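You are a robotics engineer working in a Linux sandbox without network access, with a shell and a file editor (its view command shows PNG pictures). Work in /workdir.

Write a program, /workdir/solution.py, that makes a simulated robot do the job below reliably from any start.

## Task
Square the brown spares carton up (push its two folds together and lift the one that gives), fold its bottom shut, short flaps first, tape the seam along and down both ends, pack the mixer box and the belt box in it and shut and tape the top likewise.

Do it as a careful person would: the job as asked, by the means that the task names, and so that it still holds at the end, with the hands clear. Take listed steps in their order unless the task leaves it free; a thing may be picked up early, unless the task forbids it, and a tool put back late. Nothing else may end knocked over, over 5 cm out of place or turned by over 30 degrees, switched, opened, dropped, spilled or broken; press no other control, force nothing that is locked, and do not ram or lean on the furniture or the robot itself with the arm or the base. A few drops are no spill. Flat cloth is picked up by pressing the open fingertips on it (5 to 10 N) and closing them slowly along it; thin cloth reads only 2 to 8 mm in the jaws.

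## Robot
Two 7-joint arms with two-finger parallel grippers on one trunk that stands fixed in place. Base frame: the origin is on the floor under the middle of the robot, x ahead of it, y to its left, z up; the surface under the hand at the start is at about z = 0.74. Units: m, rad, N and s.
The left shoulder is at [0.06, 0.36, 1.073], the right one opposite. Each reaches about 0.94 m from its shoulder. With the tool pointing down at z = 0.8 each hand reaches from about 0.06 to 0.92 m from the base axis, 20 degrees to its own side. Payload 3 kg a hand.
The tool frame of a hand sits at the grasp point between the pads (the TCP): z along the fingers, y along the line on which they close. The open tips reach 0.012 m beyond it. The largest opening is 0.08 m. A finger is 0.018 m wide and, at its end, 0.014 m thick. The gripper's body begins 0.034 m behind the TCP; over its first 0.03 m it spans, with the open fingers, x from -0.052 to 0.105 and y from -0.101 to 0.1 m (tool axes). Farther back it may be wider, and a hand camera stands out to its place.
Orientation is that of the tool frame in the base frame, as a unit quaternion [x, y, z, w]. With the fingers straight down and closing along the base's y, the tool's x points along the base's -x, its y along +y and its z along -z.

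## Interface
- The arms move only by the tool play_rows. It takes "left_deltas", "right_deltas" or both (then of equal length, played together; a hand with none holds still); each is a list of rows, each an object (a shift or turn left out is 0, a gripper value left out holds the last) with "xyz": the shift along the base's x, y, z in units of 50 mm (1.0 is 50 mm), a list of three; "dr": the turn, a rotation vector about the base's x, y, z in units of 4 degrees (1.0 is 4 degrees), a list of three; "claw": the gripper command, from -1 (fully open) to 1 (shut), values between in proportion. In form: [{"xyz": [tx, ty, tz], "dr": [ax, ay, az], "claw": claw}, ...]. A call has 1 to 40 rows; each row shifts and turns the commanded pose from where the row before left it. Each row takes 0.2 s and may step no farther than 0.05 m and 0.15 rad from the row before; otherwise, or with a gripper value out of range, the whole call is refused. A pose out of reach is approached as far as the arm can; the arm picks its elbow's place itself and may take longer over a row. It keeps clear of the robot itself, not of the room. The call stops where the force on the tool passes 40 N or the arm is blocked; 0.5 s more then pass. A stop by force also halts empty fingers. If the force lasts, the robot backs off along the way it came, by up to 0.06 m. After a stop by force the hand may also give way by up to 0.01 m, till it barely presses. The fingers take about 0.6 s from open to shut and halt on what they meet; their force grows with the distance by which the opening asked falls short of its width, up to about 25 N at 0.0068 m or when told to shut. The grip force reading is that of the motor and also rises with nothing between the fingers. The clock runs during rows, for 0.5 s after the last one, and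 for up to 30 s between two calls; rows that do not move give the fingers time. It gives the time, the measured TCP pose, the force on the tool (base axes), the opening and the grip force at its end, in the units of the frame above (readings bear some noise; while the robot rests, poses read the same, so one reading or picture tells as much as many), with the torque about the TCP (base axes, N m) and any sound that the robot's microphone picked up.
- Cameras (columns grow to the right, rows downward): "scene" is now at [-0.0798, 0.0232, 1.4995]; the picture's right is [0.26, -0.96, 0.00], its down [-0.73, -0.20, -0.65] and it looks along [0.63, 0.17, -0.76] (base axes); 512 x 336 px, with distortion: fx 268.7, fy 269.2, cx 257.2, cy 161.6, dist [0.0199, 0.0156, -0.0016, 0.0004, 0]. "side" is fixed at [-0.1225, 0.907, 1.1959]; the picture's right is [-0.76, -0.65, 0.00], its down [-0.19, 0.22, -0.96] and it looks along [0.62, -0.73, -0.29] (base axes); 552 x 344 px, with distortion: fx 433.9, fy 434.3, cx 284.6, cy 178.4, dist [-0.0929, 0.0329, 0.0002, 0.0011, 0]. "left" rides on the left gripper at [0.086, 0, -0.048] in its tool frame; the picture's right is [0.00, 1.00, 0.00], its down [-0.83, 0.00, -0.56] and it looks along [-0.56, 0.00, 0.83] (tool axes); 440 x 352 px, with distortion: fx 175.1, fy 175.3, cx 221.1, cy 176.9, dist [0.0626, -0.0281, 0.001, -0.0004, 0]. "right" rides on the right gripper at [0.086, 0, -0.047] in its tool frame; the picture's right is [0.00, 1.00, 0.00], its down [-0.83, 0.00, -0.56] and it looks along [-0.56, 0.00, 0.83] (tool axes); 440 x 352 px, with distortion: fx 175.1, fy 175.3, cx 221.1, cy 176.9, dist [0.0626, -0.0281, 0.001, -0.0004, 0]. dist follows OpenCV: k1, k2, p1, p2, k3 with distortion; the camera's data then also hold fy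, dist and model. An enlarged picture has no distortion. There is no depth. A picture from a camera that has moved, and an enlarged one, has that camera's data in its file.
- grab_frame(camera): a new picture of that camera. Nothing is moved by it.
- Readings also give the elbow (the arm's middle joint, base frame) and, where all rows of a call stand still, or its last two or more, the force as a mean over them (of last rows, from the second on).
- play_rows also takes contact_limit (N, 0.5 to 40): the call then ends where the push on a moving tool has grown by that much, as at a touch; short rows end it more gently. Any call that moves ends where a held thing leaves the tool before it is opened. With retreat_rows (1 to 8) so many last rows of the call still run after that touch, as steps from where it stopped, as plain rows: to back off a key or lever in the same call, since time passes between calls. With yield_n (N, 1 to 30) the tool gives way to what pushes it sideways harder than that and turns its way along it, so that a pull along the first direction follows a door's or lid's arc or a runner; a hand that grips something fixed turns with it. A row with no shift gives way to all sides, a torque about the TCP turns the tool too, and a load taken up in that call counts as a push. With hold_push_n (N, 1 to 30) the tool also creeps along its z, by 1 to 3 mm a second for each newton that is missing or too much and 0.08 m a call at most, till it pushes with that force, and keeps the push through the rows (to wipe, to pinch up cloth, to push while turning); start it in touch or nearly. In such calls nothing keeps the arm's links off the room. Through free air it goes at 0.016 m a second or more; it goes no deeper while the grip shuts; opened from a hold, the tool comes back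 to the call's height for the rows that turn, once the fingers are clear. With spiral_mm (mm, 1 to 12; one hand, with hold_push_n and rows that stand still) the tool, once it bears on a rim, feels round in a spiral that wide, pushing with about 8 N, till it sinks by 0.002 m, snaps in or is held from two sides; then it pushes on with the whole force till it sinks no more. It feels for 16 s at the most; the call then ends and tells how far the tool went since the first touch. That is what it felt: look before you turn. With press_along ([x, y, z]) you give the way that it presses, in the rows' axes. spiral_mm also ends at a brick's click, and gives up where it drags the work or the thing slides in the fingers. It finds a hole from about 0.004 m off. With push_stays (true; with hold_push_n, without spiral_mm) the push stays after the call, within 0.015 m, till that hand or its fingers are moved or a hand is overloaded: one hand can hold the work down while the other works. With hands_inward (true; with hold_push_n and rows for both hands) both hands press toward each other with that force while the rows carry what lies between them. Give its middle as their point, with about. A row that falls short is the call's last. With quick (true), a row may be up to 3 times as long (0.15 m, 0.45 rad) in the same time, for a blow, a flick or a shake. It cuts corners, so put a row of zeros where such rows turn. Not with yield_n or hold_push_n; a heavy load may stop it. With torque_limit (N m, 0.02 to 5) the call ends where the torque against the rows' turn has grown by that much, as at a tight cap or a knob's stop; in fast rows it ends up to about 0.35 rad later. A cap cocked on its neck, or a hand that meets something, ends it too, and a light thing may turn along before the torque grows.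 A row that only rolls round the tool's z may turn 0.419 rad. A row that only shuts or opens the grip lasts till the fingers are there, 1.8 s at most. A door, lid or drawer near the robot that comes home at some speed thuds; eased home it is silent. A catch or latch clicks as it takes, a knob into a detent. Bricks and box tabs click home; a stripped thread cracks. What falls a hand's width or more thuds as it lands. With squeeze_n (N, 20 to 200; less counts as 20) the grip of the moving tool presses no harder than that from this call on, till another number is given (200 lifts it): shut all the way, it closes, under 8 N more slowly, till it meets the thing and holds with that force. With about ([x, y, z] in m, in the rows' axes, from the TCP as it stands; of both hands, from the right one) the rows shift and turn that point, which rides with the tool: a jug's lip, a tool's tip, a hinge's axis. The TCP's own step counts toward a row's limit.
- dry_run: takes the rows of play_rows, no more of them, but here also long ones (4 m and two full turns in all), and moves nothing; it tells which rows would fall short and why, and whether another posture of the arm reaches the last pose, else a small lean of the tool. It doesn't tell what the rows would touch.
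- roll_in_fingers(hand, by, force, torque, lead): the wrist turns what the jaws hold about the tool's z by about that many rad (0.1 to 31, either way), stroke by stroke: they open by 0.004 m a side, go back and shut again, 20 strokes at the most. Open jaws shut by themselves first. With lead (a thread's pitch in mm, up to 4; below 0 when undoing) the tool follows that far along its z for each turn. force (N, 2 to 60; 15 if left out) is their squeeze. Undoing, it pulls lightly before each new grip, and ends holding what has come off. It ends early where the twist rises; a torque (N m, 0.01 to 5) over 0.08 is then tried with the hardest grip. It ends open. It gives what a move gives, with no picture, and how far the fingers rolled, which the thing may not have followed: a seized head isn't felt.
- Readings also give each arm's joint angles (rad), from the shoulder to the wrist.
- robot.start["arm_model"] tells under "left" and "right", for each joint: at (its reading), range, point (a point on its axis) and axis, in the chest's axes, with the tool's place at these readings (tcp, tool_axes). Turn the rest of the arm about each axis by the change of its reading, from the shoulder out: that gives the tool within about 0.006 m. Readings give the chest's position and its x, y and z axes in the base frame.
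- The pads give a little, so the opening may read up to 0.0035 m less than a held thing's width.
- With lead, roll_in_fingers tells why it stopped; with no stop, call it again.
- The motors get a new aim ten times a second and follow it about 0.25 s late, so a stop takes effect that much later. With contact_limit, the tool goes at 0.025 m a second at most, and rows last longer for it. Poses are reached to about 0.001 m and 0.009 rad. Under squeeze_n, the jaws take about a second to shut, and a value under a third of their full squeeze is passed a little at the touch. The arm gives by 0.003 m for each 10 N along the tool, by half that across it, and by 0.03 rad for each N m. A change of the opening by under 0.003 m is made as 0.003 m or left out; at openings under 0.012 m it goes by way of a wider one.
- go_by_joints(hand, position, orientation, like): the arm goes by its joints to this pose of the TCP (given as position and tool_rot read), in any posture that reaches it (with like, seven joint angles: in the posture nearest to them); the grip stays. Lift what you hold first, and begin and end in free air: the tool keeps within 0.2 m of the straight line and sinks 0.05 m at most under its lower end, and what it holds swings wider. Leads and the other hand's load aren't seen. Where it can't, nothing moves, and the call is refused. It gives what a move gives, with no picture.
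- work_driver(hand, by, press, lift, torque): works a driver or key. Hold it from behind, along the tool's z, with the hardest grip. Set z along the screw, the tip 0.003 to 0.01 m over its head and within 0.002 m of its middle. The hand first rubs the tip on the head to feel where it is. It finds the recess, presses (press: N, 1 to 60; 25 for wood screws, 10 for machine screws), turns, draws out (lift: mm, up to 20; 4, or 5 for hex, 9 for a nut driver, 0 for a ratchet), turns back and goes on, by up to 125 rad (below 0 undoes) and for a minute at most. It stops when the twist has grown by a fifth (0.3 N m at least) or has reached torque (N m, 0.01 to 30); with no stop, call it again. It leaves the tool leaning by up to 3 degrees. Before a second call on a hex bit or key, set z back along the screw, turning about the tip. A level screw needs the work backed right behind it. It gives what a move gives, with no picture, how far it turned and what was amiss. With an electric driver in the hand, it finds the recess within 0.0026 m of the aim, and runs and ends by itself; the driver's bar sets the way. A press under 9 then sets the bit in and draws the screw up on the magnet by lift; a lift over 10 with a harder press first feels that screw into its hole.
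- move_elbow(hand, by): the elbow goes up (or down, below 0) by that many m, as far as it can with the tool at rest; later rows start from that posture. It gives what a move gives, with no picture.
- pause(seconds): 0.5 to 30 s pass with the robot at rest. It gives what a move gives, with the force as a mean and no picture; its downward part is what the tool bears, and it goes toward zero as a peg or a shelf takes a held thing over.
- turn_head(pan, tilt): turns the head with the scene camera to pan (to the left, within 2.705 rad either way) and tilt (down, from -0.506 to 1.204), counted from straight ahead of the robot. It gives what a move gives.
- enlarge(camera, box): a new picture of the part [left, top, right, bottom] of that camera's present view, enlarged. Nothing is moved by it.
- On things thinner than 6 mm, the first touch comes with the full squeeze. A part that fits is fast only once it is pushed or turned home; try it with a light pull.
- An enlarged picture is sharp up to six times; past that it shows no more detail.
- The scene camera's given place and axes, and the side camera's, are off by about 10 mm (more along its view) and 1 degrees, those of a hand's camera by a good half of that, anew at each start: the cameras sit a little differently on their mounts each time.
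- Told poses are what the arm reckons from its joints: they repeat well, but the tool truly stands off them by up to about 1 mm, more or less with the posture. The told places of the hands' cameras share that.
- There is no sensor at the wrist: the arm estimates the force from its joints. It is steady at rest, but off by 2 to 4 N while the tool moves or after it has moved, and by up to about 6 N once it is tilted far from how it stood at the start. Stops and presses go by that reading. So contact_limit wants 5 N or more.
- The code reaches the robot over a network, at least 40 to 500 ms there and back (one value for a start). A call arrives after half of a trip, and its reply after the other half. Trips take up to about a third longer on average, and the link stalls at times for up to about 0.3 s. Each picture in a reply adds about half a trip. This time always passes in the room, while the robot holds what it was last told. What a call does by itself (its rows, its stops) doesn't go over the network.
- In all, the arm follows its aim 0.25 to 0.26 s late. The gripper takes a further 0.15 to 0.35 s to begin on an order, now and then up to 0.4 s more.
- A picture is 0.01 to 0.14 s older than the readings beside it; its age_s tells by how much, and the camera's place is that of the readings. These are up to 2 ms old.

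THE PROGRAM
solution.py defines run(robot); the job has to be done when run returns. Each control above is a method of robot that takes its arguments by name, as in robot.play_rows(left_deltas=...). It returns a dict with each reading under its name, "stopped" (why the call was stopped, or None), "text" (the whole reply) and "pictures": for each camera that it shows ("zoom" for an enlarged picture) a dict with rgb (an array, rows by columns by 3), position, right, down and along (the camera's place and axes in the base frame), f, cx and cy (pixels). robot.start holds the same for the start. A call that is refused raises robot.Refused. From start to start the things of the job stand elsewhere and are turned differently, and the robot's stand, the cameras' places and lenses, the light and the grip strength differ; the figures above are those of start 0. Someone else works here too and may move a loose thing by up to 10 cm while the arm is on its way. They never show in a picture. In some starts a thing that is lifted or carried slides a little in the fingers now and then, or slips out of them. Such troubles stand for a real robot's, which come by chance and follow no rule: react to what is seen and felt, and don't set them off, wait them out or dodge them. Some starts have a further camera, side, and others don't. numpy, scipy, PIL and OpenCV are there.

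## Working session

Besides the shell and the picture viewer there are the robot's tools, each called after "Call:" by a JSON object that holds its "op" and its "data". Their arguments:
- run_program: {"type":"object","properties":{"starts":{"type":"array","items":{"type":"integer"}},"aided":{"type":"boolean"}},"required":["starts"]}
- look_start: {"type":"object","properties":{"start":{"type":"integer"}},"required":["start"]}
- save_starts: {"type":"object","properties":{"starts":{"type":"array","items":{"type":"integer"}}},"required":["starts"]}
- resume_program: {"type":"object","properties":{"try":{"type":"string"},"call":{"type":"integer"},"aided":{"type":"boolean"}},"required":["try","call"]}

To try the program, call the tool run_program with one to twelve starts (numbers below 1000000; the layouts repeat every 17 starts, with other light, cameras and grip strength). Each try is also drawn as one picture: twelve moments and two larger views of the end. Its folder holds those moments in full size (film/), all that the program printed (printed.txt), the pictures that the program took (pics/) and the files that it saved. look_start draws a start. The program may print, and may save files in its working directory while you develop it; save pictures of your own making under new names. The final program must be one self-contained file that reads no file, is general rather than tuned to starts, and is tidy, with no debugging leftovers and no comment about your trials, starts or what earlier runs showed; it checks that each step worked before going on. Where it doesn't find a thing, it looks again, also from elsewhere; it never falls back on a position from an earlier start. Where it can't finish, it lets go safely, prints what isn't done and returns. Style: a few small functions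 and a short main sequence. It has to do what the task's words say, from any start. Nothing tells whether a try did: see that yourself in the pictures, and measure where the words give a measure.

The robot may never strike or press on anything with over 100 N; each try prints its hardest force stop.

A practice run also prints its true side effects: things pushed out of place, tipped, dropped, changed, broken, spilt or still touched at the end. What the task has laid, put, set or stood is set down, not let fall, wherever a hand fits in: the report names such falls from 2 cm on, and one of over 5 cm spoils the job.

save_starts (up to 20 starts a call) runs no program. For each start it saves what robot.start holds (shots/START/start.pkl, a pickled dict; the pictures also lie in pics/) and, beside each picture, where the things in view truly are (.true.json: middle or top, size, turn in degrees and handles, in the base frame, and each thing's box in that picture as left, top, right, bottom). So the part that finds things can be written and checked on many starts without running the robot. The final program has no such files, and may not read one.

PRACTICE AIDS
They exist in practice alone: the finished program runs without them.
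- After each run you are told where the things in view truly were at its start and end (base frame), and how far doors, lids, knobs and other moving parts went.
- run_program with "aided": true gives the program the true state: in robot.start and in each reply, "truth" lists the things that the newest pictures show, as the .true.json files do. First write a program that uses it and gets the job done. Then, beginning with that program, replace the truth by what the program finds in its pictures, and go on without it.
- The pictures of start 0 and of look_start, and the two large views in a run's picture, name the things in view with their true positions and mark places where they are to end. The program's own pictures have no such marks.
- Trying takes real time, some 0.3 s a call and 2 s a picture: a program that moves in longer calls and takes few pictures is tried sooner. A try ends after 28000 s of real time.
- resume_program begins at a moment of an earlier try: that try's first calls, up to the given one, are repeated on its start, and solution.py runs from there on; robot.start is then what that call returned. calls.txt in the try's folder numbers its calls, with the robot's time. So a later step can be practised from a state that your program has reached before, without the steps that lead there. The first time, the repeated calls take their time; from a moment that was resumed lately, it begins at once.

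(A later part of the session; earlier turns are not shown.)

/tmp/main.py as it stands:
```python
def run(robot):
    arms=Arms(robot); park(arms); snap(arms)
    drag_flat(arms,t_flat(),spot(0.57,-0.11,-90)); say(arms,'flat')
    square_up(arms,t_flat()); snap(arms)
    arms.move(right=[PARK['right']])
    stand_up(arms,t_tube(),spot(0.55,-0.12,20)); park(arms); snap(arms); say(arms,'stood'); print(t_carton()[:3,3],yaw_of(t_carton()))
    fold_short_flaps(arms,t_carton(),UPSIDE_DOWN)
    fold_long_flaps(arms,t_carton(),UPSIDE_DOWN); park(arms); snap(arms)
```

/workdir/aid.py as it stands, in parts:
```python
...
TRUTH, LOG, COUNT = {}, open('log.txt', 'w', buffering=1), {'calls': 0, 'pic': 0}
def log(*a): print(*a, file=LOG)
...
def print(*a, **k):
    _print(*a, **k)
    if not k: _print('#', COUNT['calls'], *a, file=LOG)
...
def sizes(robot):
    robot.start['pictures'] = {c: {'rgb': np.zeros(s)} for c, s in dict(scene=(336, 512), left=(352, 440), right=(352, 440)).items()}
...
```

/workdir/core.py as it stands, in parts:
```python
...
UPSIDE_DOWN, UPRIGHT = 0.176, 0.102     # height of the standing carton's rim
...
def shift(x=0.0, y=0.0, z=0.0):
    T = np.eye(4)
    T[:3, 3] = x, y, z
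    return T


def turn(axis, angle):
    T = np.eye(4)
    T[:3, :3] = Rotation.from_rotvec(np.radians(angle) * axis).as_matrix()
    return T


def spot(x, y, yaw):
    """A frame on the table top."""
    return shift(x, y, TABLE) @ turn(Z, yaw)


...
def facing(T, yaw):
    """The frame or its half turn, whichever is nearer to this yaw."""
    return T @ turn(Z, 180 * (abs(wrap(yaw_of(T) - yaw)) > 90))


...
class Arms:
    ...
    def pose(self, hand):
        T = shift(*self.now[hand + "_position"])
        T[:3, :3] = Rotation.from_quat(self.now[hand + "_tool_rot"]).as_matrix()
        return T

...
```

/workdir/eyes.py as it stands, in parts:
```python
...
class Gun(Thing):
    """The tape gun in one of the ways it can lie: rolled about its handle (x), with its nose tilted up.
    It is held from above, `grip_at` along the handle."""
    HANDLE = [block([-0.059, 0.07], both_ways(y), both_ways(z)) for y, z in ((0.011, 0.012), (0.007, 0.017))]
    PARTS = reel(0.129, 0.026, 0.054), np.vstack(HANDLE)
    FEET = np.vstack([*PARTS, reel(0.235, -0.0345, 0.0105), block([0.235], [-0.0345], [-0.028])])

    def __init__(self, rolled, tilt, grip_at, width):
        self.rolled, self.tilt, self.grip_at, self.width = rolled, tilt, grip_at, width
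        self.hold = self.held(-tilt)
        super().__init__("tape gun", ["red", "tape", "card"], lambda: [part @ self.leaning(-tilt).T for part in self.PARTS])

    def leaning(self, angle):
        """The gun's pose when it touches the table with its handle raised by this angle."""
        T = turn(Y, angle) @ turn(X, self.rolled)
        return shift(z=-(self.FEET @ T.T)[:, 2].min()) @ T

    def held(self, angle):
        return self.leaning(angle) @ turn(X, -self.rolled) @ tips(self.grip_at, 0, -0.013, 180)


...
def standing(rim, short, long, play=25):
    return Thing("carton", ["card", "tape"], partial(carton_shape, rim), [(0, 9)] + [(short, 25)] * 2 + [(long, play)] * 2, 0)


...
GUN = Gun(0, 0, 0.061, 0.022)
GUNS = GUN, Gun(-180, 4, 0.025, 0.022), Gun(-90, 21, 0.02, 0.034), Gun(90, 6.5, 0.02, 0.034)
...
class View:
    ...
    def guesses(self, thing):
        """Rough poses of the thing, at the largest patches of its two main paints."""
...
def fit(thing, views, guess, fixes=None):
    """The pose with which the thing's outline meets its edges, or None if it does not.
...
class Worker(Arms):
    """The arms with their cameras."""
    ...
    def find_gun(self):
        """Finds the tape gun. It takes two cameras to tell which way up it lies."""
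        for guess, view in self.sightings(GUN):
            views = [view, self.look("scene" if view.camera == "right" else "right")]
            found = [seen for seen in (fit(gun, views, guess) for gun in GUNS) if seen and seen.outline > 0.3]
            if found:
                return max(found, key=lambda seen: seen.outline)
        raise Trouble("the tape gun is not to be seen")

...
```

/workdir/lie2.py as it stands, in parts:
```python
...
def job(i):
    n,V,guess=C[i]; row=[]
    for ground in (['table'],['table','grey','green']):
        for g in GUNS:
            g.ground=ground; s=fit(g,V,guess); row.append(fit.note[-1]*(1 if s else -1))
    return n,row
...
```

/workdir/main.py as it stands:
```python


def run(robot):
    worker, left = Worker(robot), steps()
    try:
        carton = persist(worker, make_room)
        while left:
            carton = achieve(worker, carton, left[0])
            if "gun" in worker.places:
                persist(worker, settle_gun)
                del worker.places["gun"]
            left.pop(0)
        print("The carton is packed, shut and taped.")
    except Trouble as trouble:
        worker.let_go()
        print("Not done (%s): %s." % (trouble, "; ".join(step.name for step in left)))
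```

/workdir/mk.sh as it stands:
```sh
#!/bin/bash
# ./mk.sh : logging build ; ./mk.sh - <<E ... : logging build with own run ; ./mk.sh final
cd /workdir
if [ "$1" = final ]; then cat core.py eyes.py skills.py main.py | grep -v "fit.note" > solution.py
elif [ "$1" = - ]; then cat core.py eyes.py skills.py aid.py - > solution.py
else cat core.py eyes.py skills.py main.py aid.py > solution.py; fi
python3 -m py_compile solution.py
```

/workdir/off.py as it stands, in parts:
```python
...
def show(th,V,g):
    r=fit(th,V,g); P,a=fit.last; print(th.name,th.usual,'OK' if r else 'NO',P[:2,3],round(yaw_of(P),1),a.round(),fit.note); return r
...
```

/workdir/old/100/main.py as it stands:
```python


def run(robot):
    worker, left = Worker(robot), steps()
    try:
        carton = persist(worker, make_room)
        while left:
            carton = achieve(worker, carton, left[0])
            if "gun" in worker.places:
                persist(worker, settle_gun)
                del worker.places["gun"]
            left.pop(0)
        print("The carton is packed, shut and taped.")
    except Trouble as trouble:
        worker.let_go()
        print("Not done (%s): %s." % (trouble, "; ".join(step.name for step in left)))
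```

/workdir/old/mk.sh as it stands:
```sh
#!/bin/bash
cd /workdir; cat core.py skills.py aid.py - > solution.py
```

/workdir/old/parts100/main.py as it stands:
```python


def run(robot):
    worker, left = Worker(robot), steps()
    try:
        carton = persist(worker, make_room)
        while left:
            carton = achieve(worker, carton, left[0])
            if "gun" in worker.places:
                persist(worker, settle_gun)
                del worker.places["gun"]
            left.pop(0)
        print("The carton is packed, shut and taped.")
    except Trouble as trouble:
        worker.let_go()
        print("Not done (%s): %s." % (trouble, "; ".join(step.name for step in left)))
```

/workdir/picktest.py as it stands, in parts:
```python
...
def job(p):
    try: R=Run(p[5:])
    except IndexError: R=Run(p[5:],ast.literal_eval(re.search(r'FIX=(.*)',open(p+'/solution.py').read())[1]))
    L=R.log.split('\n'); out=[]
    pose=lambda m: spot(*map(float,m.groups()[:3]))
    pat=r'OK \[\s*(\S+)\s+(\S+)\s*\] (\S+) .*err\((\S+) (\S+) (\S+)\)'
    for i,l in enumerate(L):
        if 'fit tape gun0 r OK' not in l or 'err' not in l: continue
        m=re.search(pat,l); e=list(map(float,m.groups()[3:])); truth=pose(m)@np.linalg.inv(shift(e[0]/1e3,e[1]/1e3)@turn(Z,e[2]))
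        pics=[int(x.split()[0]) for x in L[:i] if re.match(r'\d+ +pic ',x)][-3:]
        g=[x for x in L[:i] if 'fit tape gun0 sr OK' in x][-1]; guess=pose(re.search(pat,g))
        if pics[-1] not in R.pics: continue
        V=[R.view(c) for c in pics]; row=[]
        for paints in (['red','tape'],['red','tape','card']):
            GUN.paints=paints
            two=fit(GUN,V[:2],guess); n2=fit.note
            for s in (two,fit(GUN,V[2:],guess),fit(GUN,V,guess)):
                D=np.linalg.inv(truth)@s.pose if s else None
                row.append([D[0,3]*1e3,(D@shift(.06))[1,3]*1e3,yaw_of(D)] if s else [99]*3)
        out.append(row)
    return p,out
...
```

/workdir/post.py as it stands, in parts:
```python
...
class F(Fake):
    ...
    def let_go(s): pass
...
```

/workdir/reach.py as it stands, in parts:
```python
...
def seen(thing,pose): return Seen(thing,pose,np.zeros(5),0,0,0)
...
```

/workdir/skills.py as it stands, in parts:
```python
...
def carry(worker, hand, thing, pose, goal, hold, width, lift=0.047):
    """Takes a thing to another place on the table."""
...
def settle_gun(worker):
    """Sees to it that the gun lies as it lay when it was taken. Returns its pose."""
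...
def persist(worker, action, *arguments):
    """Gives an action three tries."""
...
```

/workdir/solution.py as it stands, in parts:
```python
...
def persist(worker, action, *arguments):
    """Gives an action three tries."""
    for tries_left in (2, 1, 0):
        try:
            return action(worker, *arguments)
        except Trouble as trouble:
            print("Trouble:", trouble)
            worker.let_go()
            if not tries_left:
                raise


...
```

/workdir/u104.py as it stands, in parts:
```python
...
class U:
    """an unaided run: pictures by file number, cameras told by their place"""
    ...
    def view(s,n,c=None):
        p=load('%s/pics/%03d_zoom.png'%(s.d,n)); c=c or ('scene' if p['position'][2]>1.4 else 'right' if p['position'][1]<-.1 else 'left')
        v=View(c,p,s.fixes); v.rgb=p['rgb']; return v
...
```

View /workdir/pics/m.png

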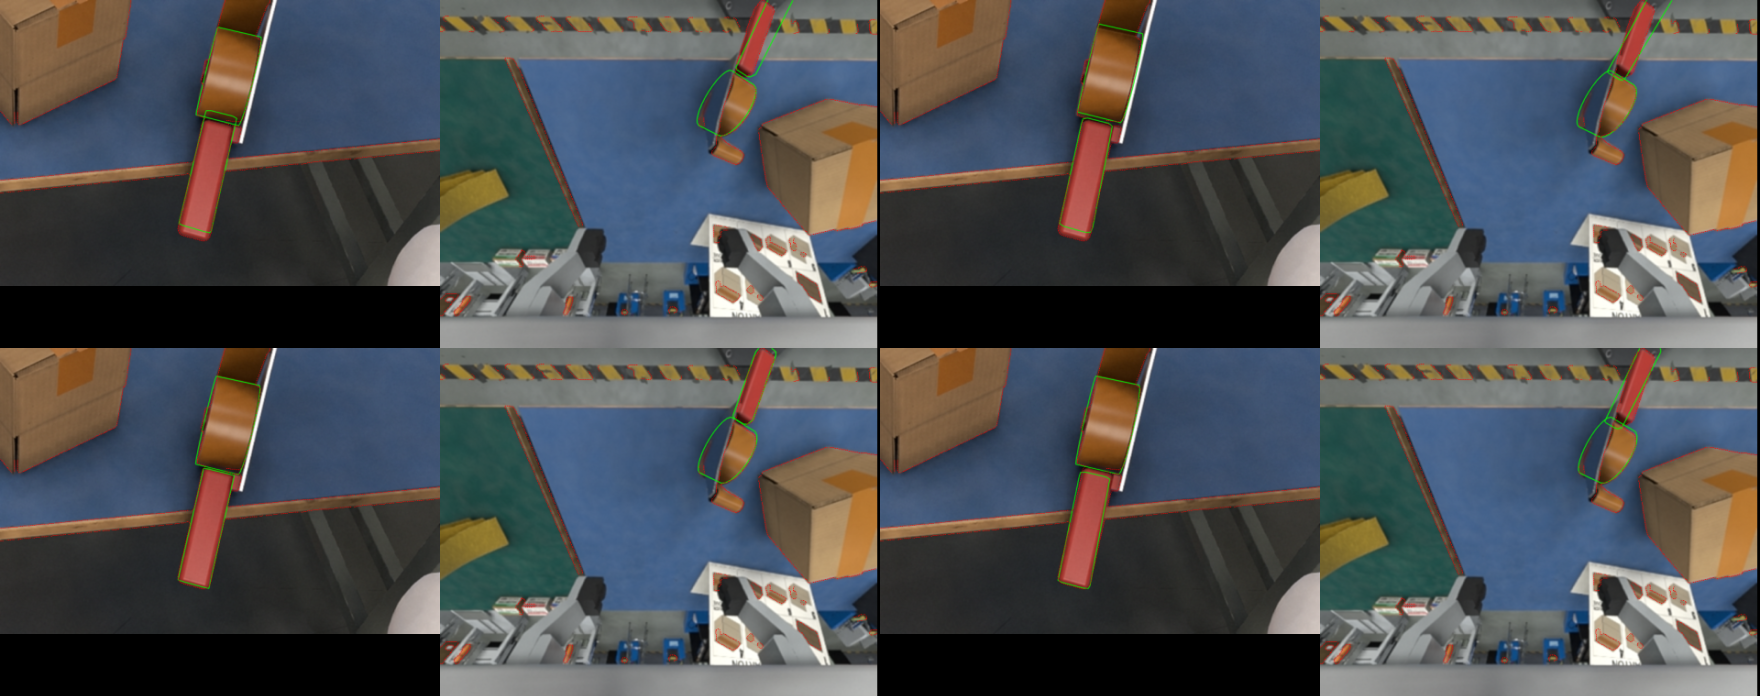

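```bash
cd /workdir && python3 - <<'E'
s=open('eyes.py').read()
s=s.replace('''    It is held from above, `grip_at` along the handle."""
''','''    It is held from above, `grip_at` along the handle, which may jut out over the table's edge."""
    ground = ["table", "grey", "green"]
''')
s=s.replace('''            found = [seen for seen in (fit(gun, views, guess) for gun in GUNS) if seen and seen.outline > 0.3]
''','''            found = [fit(gun, views, pose) for gun in GUNS for pose in (guess, guess @ shift(0.13) @ turn(Z, 180))]
            found = [seen for seen in found if seen and seen.outline > 0.3]
''')
open('eyes.py','w').write(s)
s=open('picktest.py').read()
s=s.replace("for paints in (['red','tape'],['red','tape','card']):\n            GUN.paints=paints","for ground in (['table'],['table','grey','green']):\n            GUN.ground=ground")
open('pick2.py','w').write(s)
s=open('lie2.py').read()
s=s.replace("for ground in (['table'],['table','grey','green']):","for pose in (guess,guess@shift(.13)@turn(Z,180)):").replace("g.ground=ground; s=fit(g,V,guess)","s=fit(g,V,pose)")
open('lie4.py','w').write(s)
E
diff old/parts100/eyes.py eyes.py; python3 pick2.py 096 097 099 | tail -26; python3 lie4.py
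```

```text
49a50
>     ground = ["table"]
61c62,63
<     It is held from above, `grip_at` along the handle."""
---
>     It is held from above, `grip_at` along the handle, which may jut out over the table's edge."""
>     ground = ["table", "grey", "green"]
145,146c147,148
<     def edges(self, paints):
<         """The points, finer than a pixel, where these paints end on the table, and the way inward at each."""
---
>     def edges(self, thing):
>         """The points, finer than a pixel, where the thing's paints end on its ground, and the way inward at each."""
152c154
<         (outer, by_table), (inner, by_thing) = nearby(self.mask("table")), nearby(self.mask(*paints))
---
>         (outer, by_ground), (inner, by_thing) = nearby(self.mask(*thing.ground)), nearby(self.mask(*thing.paints))
156c158
<         at = by_table & by_thing & (steep > 0.1) & (np.abs(share) < 0.5 * steep)
---
>         at = by_ground & by_thing & (steep > 0.1) & (np.abs(share) < 0.5 * steep)
206c208
<     edges, count, cameras = [view.edges(thing.paints) for view in views], len(thing.usual), list(fixes or ())
---
>     edges, count, cameras = [view.edges(thing) for view in views], len(thing.usual), list(fixes or ())
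297c299,300
<             found = [seen for seen in (fit(gun, views, guess) for gun in GUNS) if seen and seen.outline > 0.3]
---
>             found = [fit(gun, views, pose) for gun in GUNS for pose in (guess, guess @ shift(0.13) @ turn(Z, 180))]
>             found = [seen for seen in found if seen and seen.outline > 0.3]
096_start101   -0.9  1.6 -0.2 |   1.9  0.2 -0.1 |  -0.0  0.6  0.1 |  -0.8  1.4 -0.3 |   2.2  0.3 -0.1 |   0.0  0.5 -0.1
096_start101   -1.3  1.7 -0.0 |   1.9  0.1 -0.0 |  -0.8  0.9  0.5 |  -0.8  1.6 -0.1 |   1.9 -0.1 -0.2 |   0.2  0.5  0.2
096_start52     0.6 -1.1  0.3 |  -0.2 -0.8  0.3 |   0.3 -0.7  0.3 |   0.4 -1.0  0.2 |   1.6 -0.2  0.8 |   0.5 -0.8  0.4
096_start52     0.4 -1.4  0.3 |   0.0 -0.5  0.2 |  -0.1 -0.8  0.0 |   0.5 -1.0  0.1 |   2.2 -0.0  0.6 |   0.4 -0.7  0.2
096_start58    -3.0  0.1 -0.3 |  -0.7 -0.9 -0.2 |  -2.4 -0.6 -0.0 |  -2.7  0.1 -0.3 |   0.4 -0.6  0.1 |  -2.8 -0.5 -0.0
096_start58    -2.6  0.6  0.3 |  -0.6 -0.4  0.3 |  -2.2 -0.1  0.4 |  -2.6  0.7  0.1 |   0.4 -0.1  0.4 |  -2.1  0.0  0.4
096_start77    -2.5  1.1 -0.3 |  -0.3  0.7 -0.2 |  -2.2  0.8 -0.2 |  -2.2  1.0 -0.3 |  -0.3  0.5 -0.3 |  -2.1  0.6 -0.2
096_start77    -1.7  1.6  0.3 |   0.7  1.2  0.4 |  -1.4  1.3  0.4 |  -1.7  1.6  0.2 |   1.4  1.4  0.5 |  -1.3  1.4  0.5
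096_start77    -1.0  0.5 -0.0 |   0.8  1.6  0.1 |  -0.9  1.0 -0.2 |  -0.9  0.6 -0.0 |   0.8  1.6 -0.0 |  -0.9  1.0 -0.3
096_start84    -2.9  3.6 -0.3 |  -1.2  1.2 -0.9 |  -2.6  2.8  0.1 |  -3.0  3.6 -0.4 |   1.3  1.9 -0.3 |  -2.5  2.7  0.1
096_start84    -3.3  3.3 -0.4 |  -0.3  1.3 -0.7 |  -2.8  2.5 -0.0 |  -3.5  3.3 -0.5 |  -1.5  0.9 -1.2 |  -3.1  2.5 -0.1
096_start96    -2.1  0.1 -0.2 |   0.4  0.7 -0.0 |  -1.9  0.3 -0.2 |  -1.8  0.3 -0.3 |   1.2  0.8 -0.0 |  -1.4  0.4 -0.3
096_start96     0.6 -2.0 -0.1 |   0.4  0.1 -0.3 |   0.3 -0.7 -0.7 |   0.9 -1.8 -0.1 |   1.2  0.1 -0.2 |   0.7 -0.5 -0.5
096_start96     0.7 -2.8  0.0 |   0.9 -0.4  0.0 |   0.1 -1.2 -0.5 |   0.9 -2.7  0.0 |   0.8 -0.5 -0.1 |   0.7 -1.3 -0.5
097_start52     0.6 -1.7  0.1 |   0.4 -1.3  0.2 |   0.4 -1.5  0.1 |   0.7 -1.7  0.2 |   1.6 -0.9  0.4 |   0.7 -1.4  0.1
097_start52     1.3 -0.3  0.8 |   1.1  0.3  0.9 |   1.1 -0.0  0.7 |   1.3 -0.3  0.7 |   2.2  0.6  1.1 |   1.3  0.0  0.8
099_start52     1.1 -1.7  0.3 |   0.5 -1.0  0.2 |   0.8 -1.2  0.2 |   1.2 -1.6  0.2 |   1.2 -0.9  0.2 |   1.0 -1.2  0.0
099_start52     0.8 -2.8 -0.1 |   1.1 -1.8  0.1 |   0.6 -2.4 -0.2 |   0.7 -2.8 -0.2 |   1.8 -1.6  0.2 |   0.9 -2.3 -0.2
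28 rms [[1.6, 1.9, 0.3], [0.9, 0.9, 0.4], [1.3, 1.2, 0.4], [1.6, 1.8, 0.3], [1.4, 0.9, 0.5], [1.4, 1.1, 0.4]]
max [[3.3, 3.6, 0.8], [1.9, 1.8, 0.9], [2.8, 2.8, 0.7], [3.5, 3.6, 0.9], [2.2, 1.9, 1.2], [3.1, 2.7, 0.8]]
096_start101:146    0.58  0.39 -0.38 -0.24 | -0.10 -0.12 -0.10 -0.11
096_start101:195    0.61  0.39 -0.41 -0.26 | -0.10 -0.12 -0.10 -0.10
096_start101:375    0.62  0.38 -0.41 -0.21 | -0.09 -0.12 -0.11 -0.10
096_start52:125     0.62 -0.35 -0.31 -0.22 | -0.07 -0.11 -0.10 -0.08
096_start52:174     0.62  0.37 -0.31 -0.19 | -0.06 -0.11 -0.12 -0.08
096_start58:149     0.59 -0.36  0.42 -0.24 | -0.08 -0.10 -0.09 -0.09
096_start58:199     0.58  0.39  0.39 -0.23 | -0.09 -0.10 -0.10 -0.09
096_start58:378     0.58 -0.37  0.40 -0.23 | -0.08 -0.11 -0.09 -0.09
096_start77:146     0.63  0.40  0.41 -0.23 | -0.07 -0.11 -0.10 -0.09
096_start77:195     0.64 -0.32 -0.23 -0.22 | -0.08 -0.14 -0.17 -0.19
096_start77:346     0.65  0.40 -0.34 -0.21 | -0.08 -0.11 -0.12 -0.09
096_start77:357     0.63  0.41  0.43 -0.23 | -0.08 -0.10 -0.10 -0.09
096_start77:377     0.45 -0.21 -0.16 -0.13 | -0.08 -0.12 -0.18 -0.19
096_start77:388     0.63  0.41  0.40 -0.25 | -0.08 -0.11 -0.09 -0.10
096_start84:146     0.55 -0.36  0.35 -0.21 | -0.10 -0.11 -0.10 -0.09
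096_start84:382     0.56 -0.35  0.40 -0.23 | -0.09 -0.11 -0.09 -0.09
096_start96:137     0.63  0.39 -0.37 -0.23 | -0.07 -0.12 -0.10 -0.09
096_start96:157     0.54 -0.23 -0.16 -0.16 | -0.09 -0.11 -0.18 -0.22
097_start52:6       0.65  0.36 -0.34 -0.17 | -0.06 -0.13 -0.13 -0.08
097_start52:35      0.28  0.47 -0.13 -0.14 | -0.09 -0.10 -0.13 -0.16
097_start52:65      0.64 -0.35 -0.32 -0.21 | -0.05 -0.11 -0.12 -0.07
097_start52:90     -0.10 -0.08 -0.11 -0.08 | -0.11 -0.12 -0.18 -0.15
098_start52:6       0.63  0.37 -0.32 -0.20 | -0.07 -0.11 -0.09 -0.08
098_start52:30     -0.10 -0.12 -0.09 -0.07 | -0.16 -0.16 -0.22 -0.20
098_start52:45     -0.13 -0.07 -0.06 -0.06 | -0.04 -0.17 -0.32 -0.33
099_start52:6       0.63  0.39  0.35 -0.18 | -0.08 -0.13 -0.12 -0.08
099_start52:36     -0.35 -0.27  0.64  0.54 | -0.12 -0.17 -0.16 -0.19
099_start52:50     -0.25 -0.24  0.59  0.49 | -0.12 -0.14 -0.18 -0.13
099_start52:77      0.64  0.42 -0.33 -0.19 | -0.06 -0.12 -0.08 -0.08
099_start52:106    -0.17 -0.17  0.51  0.46 | -0.15 -0.14 -0.21 -0.25
099_start52:132     0.63  0.38 -0.30 -0.22 | -0.06 -0.12 -0.10 -0.08
104:265             0.52 -0.34 -0.20 -0.22 | -0.15 -0.19 -0.08 -0.09
104:312            -0.03 -0.04 -0.07 -0.05 | -0.05 -0.05 -0.07 -0.06
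104:352            -0.16 -0.13 -0.14 -0.17 | -0.18 -0.18  0.39  0.42
```

```bash
cd /workdir && python3 - <<'E'
from u104 import *
R=U('100_start104'); g=next(R.view(21).guesses(GUN)); s=show(GUN,[R.view(22),R.view(23)],g)
print((GUN.corners@s.pose.T)[:,1].max())
W=R.view(259); th=standing(UPSIDE_DOWN,90,90); show(th,[R.view(260)],facing(next(W.guesses(th)),0))
E
```

```text
tape gun [] OK [ 0.586 -0.43 ] 23.8 [] (400, 0.93, 0.0, 17961, 0.63)
-0.30082512720863247
carton [ 0 90 90 90 90] OK [ 0.559 -0.109] 23.2 [ 2. 90. 90. 90. 90.] (266, 0.95, 0.0, 32951, 0.58)
```

```bash
cd /workdir && ./mk.sh - <<'E'
FIX={'scene': [-0.0045, -0.00496, -0.00137, 0.00288, -0.00309, 0.01744], 'left': [-0.00296, -0.00073, -0.00186, -0.00396, 0.00572, -0.01204], 'right': [-0.00107, -0.00303, -0.00822, -0.0148, 0.00078, 0.00168]}
def run(robot):
    sizes(robot); w = Worker(robot); log('FIXES', FIX)
    w.fixes.update({c: np.array(v) for c, v in FIX.items()}); w.places.update(carton=spot(.555,-.11,-10), gun=spot(.586,-.43,23.8))
    w.let_go()
    try:
        persist(w, settle_gun); log('--- settled', TRUTH['red tape gun'])
        for place in ((.326,-.238,-31.7), (.33,-.36,10)):
            carry(w, 'right', GUN, settle_gun(w), spot(*place), GUN.hold, GUN.width); log('--- laid', place)
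            persist(w, settle_gun); log('--- settled', TRUTH['red tape gun'])
    except Trouble as t: print('GAVE UP', t); w.let_go()
E
```

```text
(no output)
```

Call:
{"op": "resume_program", "data": {"try": "100_start104", "call": 218, "aided": true}}

```text
start 104: the program ran to its end; ended at 663 s after 86 calls; force stops 0; side effects: none; picture: runs/103_start104/film.png
truly, at the start (base frame, m): brown spares carton middle [0.646, 0.01, 0.742], turned -83.0 degrees; mixer box middle [0.466, 0.143, 0.759], turned 94.0 degrees; brown spares carton inside top [0.602, 0.004, 0.818], turned -83.0 degrees; belt box middle [0.589, 0.247, 0.757], turned 57.0 degrees; brown spares carton right bottom flap middle [0.583, -0.184, 0.744], turned to -0.0 degrees (shut 90.0, open 0.0); brown spares carton back bottom flap middle [0.575, -0.15, 0.751], turned to 0.0 degrees (shut 90.0, open 0.0); brown spares carton right wall middle [0.667, -0.174, 0.744], turned to 2.0 degrees (shut 90.0, open 0.0); red tape gun middle [0.666, -0.377, 0.769], turned 24.0 degrees; brown spares carton back wall middle [0.663, -0.139, 0.751], turned to 178.0 degrees (shut 90.0, open 0.0); brown spares carton right top flap middle [0.752, -0.164, 0.744], turned to -0.0 degrees (shut 90.0, open 0.0); brown spares carton back top flap middle [0.752, -0.129, 0.751], turned to 0.0 degrees (shut 90.0, open 0.0); brown spares carton front bottom flap middle [0.558, -0.001, 0.742], turned to 0.0 degrees (shut 90.0, open 0.0); brown spares carton left bottom flap middle [0.558, 0.035, 0.748], turned to 0.0 degrees (shut 90.0, open 0.0); brown spares carton left wall middle [0.642, 0.045, 0.748], turned to 2.0 degrees (shut 90.0, open 0.0); brown spares carton front top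 flap middle [0.734, 0.02, 0.742], turned to 0.0 degrees (shut 90.0, open 0.0); brown spares carton left top flap middle [0.726, 0.054, 0.748], turned to 0.0 degrees (shut 90.0, open 0.0)
truly, at the end (base frame, m): brown spares carton middle [0.551, -0.163, 0.866], turned 12.0 degrees; mixer box middle [0.48, 0.307, 0.759], turned 90.0 degrees; brown spares carton inside top [0.536, -0.088, 0.911], turned 12.0 degrees; belt box middle [0.589, 0.247, 0.757], turned 57.0 degrees; brown spares carton back wall middle [0.526, -0.012, 0.866], turned to 92.5 degrees (shut 90.0, open 0.0); brown spares carton back bottom flap middle [0.534, -0.049, 0.917], turned to 90.2 degrees (shut 90.0, open 0.0); brown spares carton front bottom flap middle [0.543, -0.126, 0.917], turned to 90.3 degrees (shut 90.0, open 0.0); brown spares carton right bottom flap middle [0.611, -0.071, 0.913], turned to 90.0 degrees (shut 90.0, open 0.0); red tape gun middle [0.662, -0.377, 0.769], turned 24.0 degrees; brown spares carton left bottom flap middle [0.467, -0.104, 0.912], turned to 91.6 degrees (shut 90.0, open 0.0); brown spares carton back top flap middle [0.526, -0.012, 0.778], turned to 1.1 degrees (shut 90.0, open 0.0); brown spares carton left wall middle [0.429, -0.11, 0.866], turned to 87.5 degrees (shut 90.0, open 0.0); brown spares carton right wall middle [0.648, -0.065, 0.866], turned to 87.5 degrees (shut 90.0, open 0.0); brown spares carton front top flap middle [0.551, -0.163, 0.778], turned to 1.0 degrees (shut 90.0, open 0.0)
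truly, parts that move: brown spares carton right bottom flap turns from 90 (shut) to 0 (open) degrees: -0 at the start, -0 to 151.6 on the way, 90 at the end; brown spares carton back bottom flap turns from 90 (shut) to 0 (open) degrees: 0 at the start, -2.2 to 90.3 on the way, 90.2 at the end; brown spares carton right wall turns from 90 (shut) to 0 (open) degrees: 2 at the start, 2 to 135 on the way, 87.5 at the end; brown spares carton back wall turns from 90 (shut) to 0 (open) degrees: 178 at the start, 45 to 178 on the way, 92.5 at the end; brown spares carton right top flap turns from 90 (shut) to 0 (open) degrees: -0 at the start, -0 to -0 on the way, -0 at the end; brown spares carton back top flap turns from 90 (shut) to 0 (open) degrees: 0 at the start, -0.1 to 1.3 on the way, 1.1 at the end; brown spares carton front bottom flap turns from 90 (shut) to 0 (open) degrees: 0 at the start, 0 to 90.3 on the way, 90.3 at the end; brown spares carton left bottom flap turns from 90 (shut) to 0 (open) degrees: 0 at the start, 0 to 154.6 on the way, 91.6 at the end
Trouble: stopped in row 5 (right hand): the held thing left the tool; the commanded pose is now the measured one
```

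```bash
cd /workdir && grep -v "pic \|FIXES\| NO " runs/103_start104/log.txt | sed 's/Bb=.*lw=[0-9]* //; s/|.*\[0.5.*t90//' | cut -c1-170
```

```text
1 release:162  t496 L[0.5   0.24  1.092] F[ 0  0 -2] g74.5    
2 release:162  t497 R[ 0.499 -0.44   1.092] F[2 1 2] g74.9    
3 park:192  t499 L[0.499 0.24  1.092] F[ 2  2 -2] g74.5 R[ 0.5   -0.44   1.092] F[1 2 1] g74.9    
4 look:472 turn_head t500    
      fit tape gun0 sr OK [ 0.327 -0.236] -32.6 [] (321, 0.84, 0.0, 16225, 0.53) err(1.0 -0.9 0.4)
9 pick:573  t506 R[ 0.379 -0.269  0.84 ] F[1 1 0] g80.0    
      fit tape gun0 r OK [ 0.328 -0.235] -32.9 [] (260, 0.89, 0.0, 13201, 0.68) err(0.9 0.9 0.1)
11 pick:575  t510 R[ 0.38  -0.268  0.767] F[1 2 2] g80.0    
12 grip:156  t511 R[ 0.38  -0.268  0.767] F[0 2 2] g21.8    
13 carry:586  t513 R[ 0.38  -0.269  0.847] F[ 1  2 -1] g0.0   STOP in row 5 (right hand): the held thing left the tool; the commanded pose is now the measured  
# 13 Trouble: stopped in row 5 (right hand): the held thing left the tool; the commanded pose is now the measured one
14 release:162  t514 L[0.499 0.24  1.092] F[-2  0  0] g74.5    
15 release:162  t515 R[ 0.38  -0.269  0.847] F[1 2 0] g75.3    
16 withdraw:188  t518 R[ 0.381 -0.269  1.06 ] F[1 1 1] g75.3    
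17 park:192  t520 L[0.5   0.24  1.092] F[ 1  1 -1] g74.5 R[ 0.5   -0.441  1.092] F[1 1 0] g75.3    
      fit tape gun0 sr OK [ 0.3   -0.254] -29.0 [] (321, 0.8, 0.0, 16652, 0.56) err(-0.2 -2.0 -0.0)
21 pick:573  t526 R[ 0.353 -0.283  0.841] F[1 1 1] g80.0    
      fit tape gun0 r OK [ 0.301 -0.252] -29.6 [] (247, 0.83, 0.0, 13078, 0.65) err(0.4 0.2 -0.6)
23 pick:575  t530 R[ 0.354 -0.282  0.767] F[0 0 1] g80.0    
24 grip:156  t532 R[ 0.354 -0.282  0.767] F[ 0 -1  2] g21.8    
25 carry:586  t541 R[ 0.641 -0.406  0.826] F[ 0  1 -4] g21.8    
26 carry:586  t542 R[ 0.642 -0.406  0.808] F[ 1  0 -3] g21.8    
27 set_down:167  t544 R[ 0.642 -0.406  0.767] F[ 2  1 -2] g21.8   STOP in row 2 (right hand): the force on the tool changed by as much as was asked; the commanded  
28 release:162  t546 R[ 0.642 -0.406  0.768] F[0 1 0] g79.6    
29 park:192  t549 L[0.5   0.24  1.092] F[ 1  2 -3] g74.5 R[ 0.5   -0.439  1.092] F[2 1 0] g79.6    
30 park:197 go_by_joints t550 [-0.24 -0.32  0.06  2.36  0.02  1.1  -0.19]    
      fit tape gun0 sr OK [ 0.585 -0.431] 23.9 [] (401, 0.92, 0.0, 17949, 0.62) err(-1.0 0.8 -0.1)
      fit tape gun-180 sr OK [ 0.587 -0.431] 47.4 [] (242, 0.62, 0.019, 15203, 0.39) err(0.4 -0.6 23.4)
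      fit tape gun-90 sr OK [ 0.578 -0.43 ] 43.2 [] (257, 0.63, 0.028, 15692, 0.37) err(-6.7 4.3 19.2)
--- settled {'name': 'red tape gun', 'centre': [0.665, -0.377, 0.769], 'size': [0.307, 0.125, 0.058], 'yaw': 24.0, 'tilt': 0, 'foot_top_z': [0.74, 0.798], 'handles': [[0.
      fit tape gun0 sr OK [ 0.585 -0.43 ] 23.9 [] (403, 0.92, 0.0, 17929, 0.63) err(-1.1 1.1 -0.1)
      fit tape gun-180 sr OK [ 0.584 -0.428] 45.8 [] (257, 0.66, 0.015, 15210, 0.42) err(-0.4 3.0 21.8)
      fit tape gun-90 sr OK [ 0.578 -0.43 ] 43.0 [] (251, 0.61, 0.025, 15609, 0.36) err(-7.3 4.3 19.0)
37 pick:573  t558 R[ 0.64  -0.406  0.84 ] F[1 1 2] g79.6    
      fit tape gun0 r OK [ 0.587 -0.43 ] 23.8 [] (270, 0.91, 0.0, 12504, 0.71) err(1.7 0.7 -0.2)
39 pick:575  t562 R[ 0.643 -0.405  0.767] F[3 4 0] g79.6    
40 grip:156  t564 R[ 0.643 -0.405  0.767] F[3 4 0] g21.8    
41 carry:586  t569 R[ 0.378 -0.27   0.808] F[ 1  1 -2] g21.8    
42 set_down:167  t571 R[ 0.378 -0.27   0.767] F[ 1  1 -2] g21.8   STOP in row 2 (right hand): the force on the tool changed by as much as was asked; the commanded  
43 release:162  t573 R[ 0.378 -0.27   0.767] F[0 2 1] g80.0    
44 park:192  t577 L[0.5   0.24  1.092] F[ 0  0 -1] g74.5 R[ 0.501 -0.441  1.092] F[2 2 2] g80.0    
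45 park:197 go_by_joints t578 [-0.23 -0.32  0.05  2.36  0.02  1.1  -0.19]    
--- laid (0.326, -0.238, -31.7)
      fit tape gun0 sr OK [ 0.325 -0.238] -31.4 [] (336, 0.83, 0.0, 16134, 0.56) err(0.5 -0.9 0.6)
49 pick:573  t584 R[ 0.377 -0.27   0.84 ] F[1 2 1] g80.0    
      fit tape gun0 r OK [ 0.326 -0.237] -31.8 [] (251, 0.87, 0.0, 13095, 0.66) err(1.2 0.7 0.2)
51 pick:575  t588 R[ 0.378 -0.269  0.767] F[2 0 0] g80.0    
52 grip:156  t590 R[ 0.378 -0.269  0.767] F[1 0 1] g21.8    
53 carry:586  t598 R[ 0.642 -0.405  0.807] F[ 2  1 -2] g21.8    
54 set_down:167  t601 R[ 0.643 -0.405  0.767] F[ 2  2 -3] g21.8   STOP in row 2 (right hand): the force on the tool changed by as much as was asked; the commanded  
55 release:162  t603 R[ 0.642 -0.405  0.768] F[2 2 1] g80.0    
56 park:192  t606 L[0.5   0.24  1.092] F[ 1  1 -2] g74.5 R[ 0.499 -0.44   1.091] F[1 1 0] g80.0    
57 park:197 go_by_joints t608 [-0.24 -0.32  0.05  2.36  0.01  1.1  -0.19]    
      fit tape gun0 sr OK [ 0.584 -0.43 ] 23.6 [] (413, 0.93, 0.0, 18037, 0.65) err(-1.7 1.3 -0.4)
      fit tape gun-180 sr OK [ 0.584 -0.427] 45.6 [] (244, 0.63, 0.016, 15248, 0.4) err(-0.9 3.2 21.6)
      fit tape gun-90 sr OK [ 0.577 -0.429] 43.1 [] (267, 0.63, 0.026, 15850, 0.38) err(-8.1 4.3 19.1)
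--- settled {'name': 'red tape gun', 'centre': [0.664, -0.376, 0.769], 'size': [0.307, 0.125, 0.058], 'yaw': 24.0, 'tilt': 0, 'foot_top_z': [0.74, 0.798], 'handles': [[0.
      fit tape gun0 sr OK [ 0.584 -0.43 ] 23.6 [] (405, 0.93, 0.0, 17975, 0.63) err(-1.8 1.3 -0.4)
      fit tape gun-180 sr OK [ 0.582 -0.426] 44.6 [] (254, 0.66, 0.016, 15104, 0.41) err(-1.5 5.3 20.6)
      fit tape gun-90 sr OK [ 0.577 -0.429] 43.0 [] (252, 0.61, 0.024, 15753, 0.36) err(-8.2 4.5 19.0)
64 pick:573  t615 R[ 0.64  -0.405  0.84 ] F[2 1 1] g80.0    
      fit tape gun0 r OK [ 0.586 -0.429] 23.5 [] (260, 0.89, 0.0, 12642, 0.69) err(0.8 0.7 -0.5)
66 pick:575  t619 R[ 0.642 -0.405  0.767] F[2 1 0] g80.0    
67 grip:156  t621 R[ 0.642 -0.405  0.767] F[2 1 0] g21.8    
68 carry:586  t625 R[ 0.39  -0.349  0.808] F[ 2  1 -3] g21.8    
69 set_down:167  t628 R[ 0.389 -0.349  0.767] F[ 1  1 -3] g21.8   STOP in row 2 (right hand): the force on the tool changed by as much as was asked; the commanded  
70 release:162  t630 R[ 0.39  -0.35   0.767] F[1 1 1] g79.6    
71 park:192  t633 L[0.5   0.24  1.092] F[-1  1 -2] g74.5 R[ 0.5   -0.44   1.092] F[1 2 0] g79.6    
72 park:197 go_by_joints t634 [-0.2  -0.32  0.02  2.36  0.01  1.1  -0.19]    
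--- laid (0.33, -0.36, 10)
      fit tape gun0 sr OK [ 0.328 -0.36 ] 10.2 [] (397, 0.84, 0.0, 18741, 0.61) err(-0.9 1.0 0.2)
      fit tape gun-180 sr OK [ 0.328 -0.358] 32.0 [] (257, 0.65, 0.0, 15702, 0.38) err(-0.2 3.6 22.0)
76 pick:573  t639 R[ 0.388 -0.349  0.84 ] F[0 1 1] g79.6    
      fit tape gun0 r OK [ 0.331 -0.36 ] 10.3 [] (252, 0.84, 0.0, 12943, 0.66) err(2.4 0.6 0.3)
78 pick:575  t644 R[ 0.391 -0.349  0.767] F[1 0 2] g79.6    
79 grip:156  t645 R[ 0.391 -0.349  0.767] F[ 0 -1  4] g21.8    
80 carry:586  t654 R[ 0.642 -0.405  0.808] F[ 1  1 -4] g21.8    
81 set_down:167  t656 R[ 0.641 -0.405  0.767] F[1 2 0] g21.8   STOP in row 2 (right hand): the force on the tool changed by as much as was asked; the commanded  
82 release:162  t658 R[ 0.642 -0.405  0.767] F[0 2 2] g80.0    
83 park:192  t662 L[0.5   0.24  1.092] F[-2  0 -2] g74.5 R[ 0.5   -0.44   1.092] F[0 0 0] g80.0    
      fit tape gun0 sr OK [ 0.582 -0.431] 23.8 [] (398, 0.92, 0.0, 18076, 0.62) err(-1.6 1.1 -0.2)
      fit tape gun-180 sr OK [ 0.583 -0.43 ] 46.6 [] (252, 0.64, 0.017, 15336, 0.41) err(-0.4 1.0 22.6)
      fit tape gun-90 sr OK [ 0.575 -0.431] 42.9 [] (256, 0.62, 0.024, 15869, 0.37) err(-8.4 4.2 18.9)
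--- settled {'name': 'red tape gun', 'centre': [0.662, -0.377, 0.769], 'size': [0.307, 0.125, 0.058], 'yaw': 24.0, 'tilt': 0, 'foot_top_z': [0.74, 0.798], 'handles': [[0.
```

View /workdir/runs/103_start104/film.png

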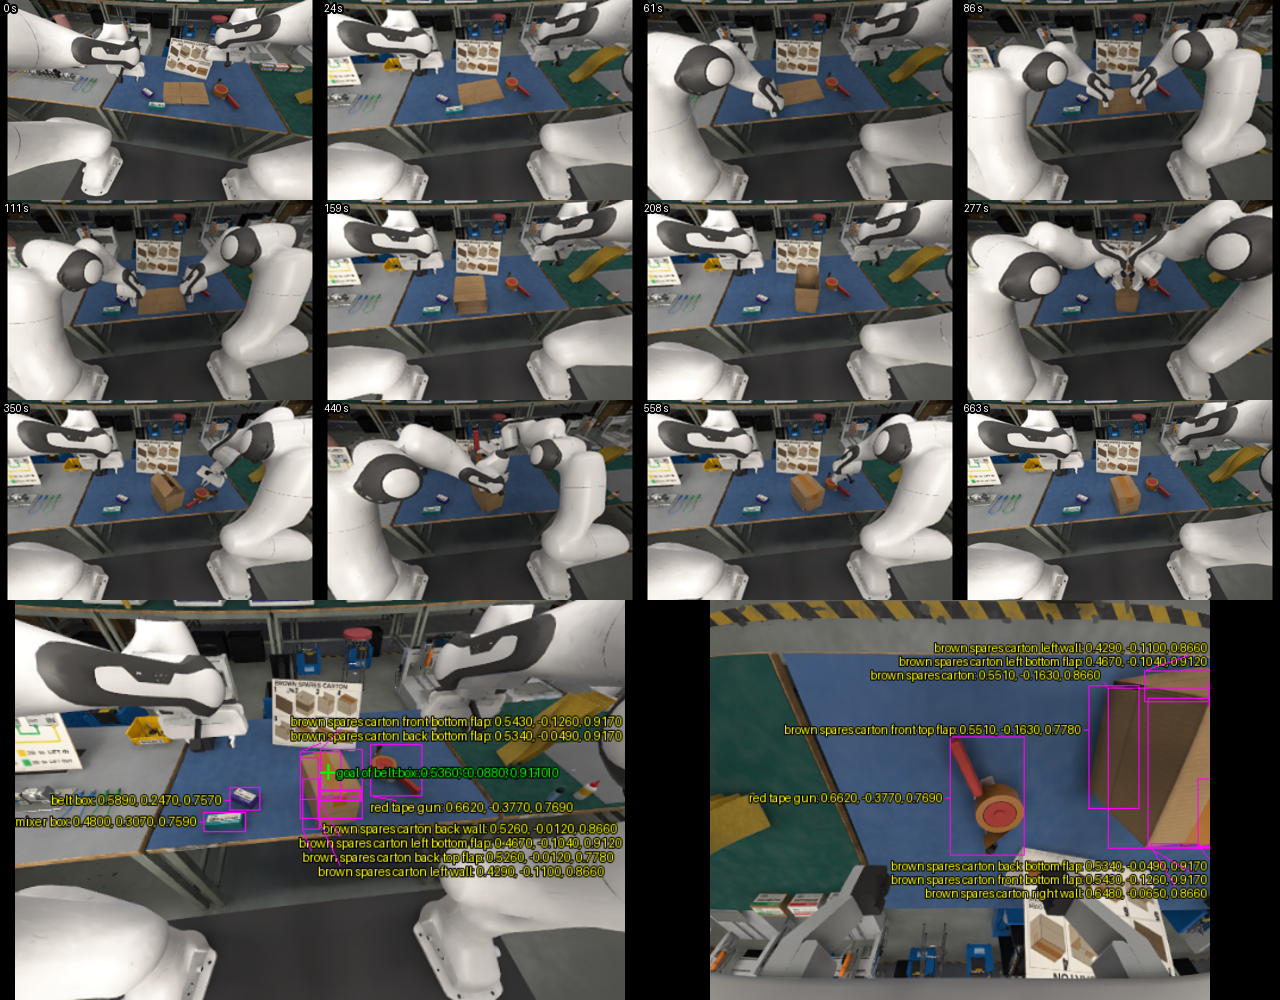

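```bash
cd /workdir && python3 - <<'E'
s=open('main.py').read()
s=s.replace('''"""Gives an action three tries."""
    for tries_left in (2, 1, 0):''','''"""Gives an action five tries."""
    for tries_left in reversed(range(5)):''')
open('main.py','w').write(s)
E
./mk.sh final && diff old/100/solution.py solution.py; mkdir -p old/104 && cp solution.py old/104/
```

```text
259a260
>     ground = ["table"]
271c272,273
<     It is held from above, `grip_at` along the handle."""
---
>     It is held from above, `grip_at` along the handle, which may jut out over the table's edge."""
>     ground = ["table", "grey", "green"]
355,356c357,358
<     def edges(self, paints):
<         """The points, finer than a pixel, where these paints end on the table, and the way inward at each."""
---
>     def edges(self, thing):
>         """The points, finer than a pixel, where the thing's paints end on its ground, and the way inward at each."""
362c364
<         (outer, by_table), (inner, by_thing) = nearby(self.mask("table")), nearby(self.mask(*paints))
---
>         (outer, by_ground), (inner, by_thing) = nearby(self.mask(*thing.ground)), nearby(self.mask(*thing.paints))
366c368
<         at = by_table & by_thing & (steep > 0.1) & (np.abs(share) < 0.5 * steep)
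---
>         at = by_ground & by_thing & (steep > 0.1) & (np.abs(share) < 0.5 * steep)
416c418
<     edges, count, cameras = [view.edges(thing.paints) for view in views], len(thing.usual), list(fixes or ())
---
>     edges, count, cameras = [view.edges(thing) for view in views], len(thing.usual), list(fixes or ())
506c508,509
<             found = [seen for seen in (fit(gun, views, guess) for gun in GUNS) if seen and seen.outline > 0.3]
---
>             found = [fit(gun, views, pose) for gun in GUNS for pose in (guess, guess @ shift(0.13) @ turn(Z, 180))]
>             found = [seen for seen in found if seen and seen.outline > 0.3]
```

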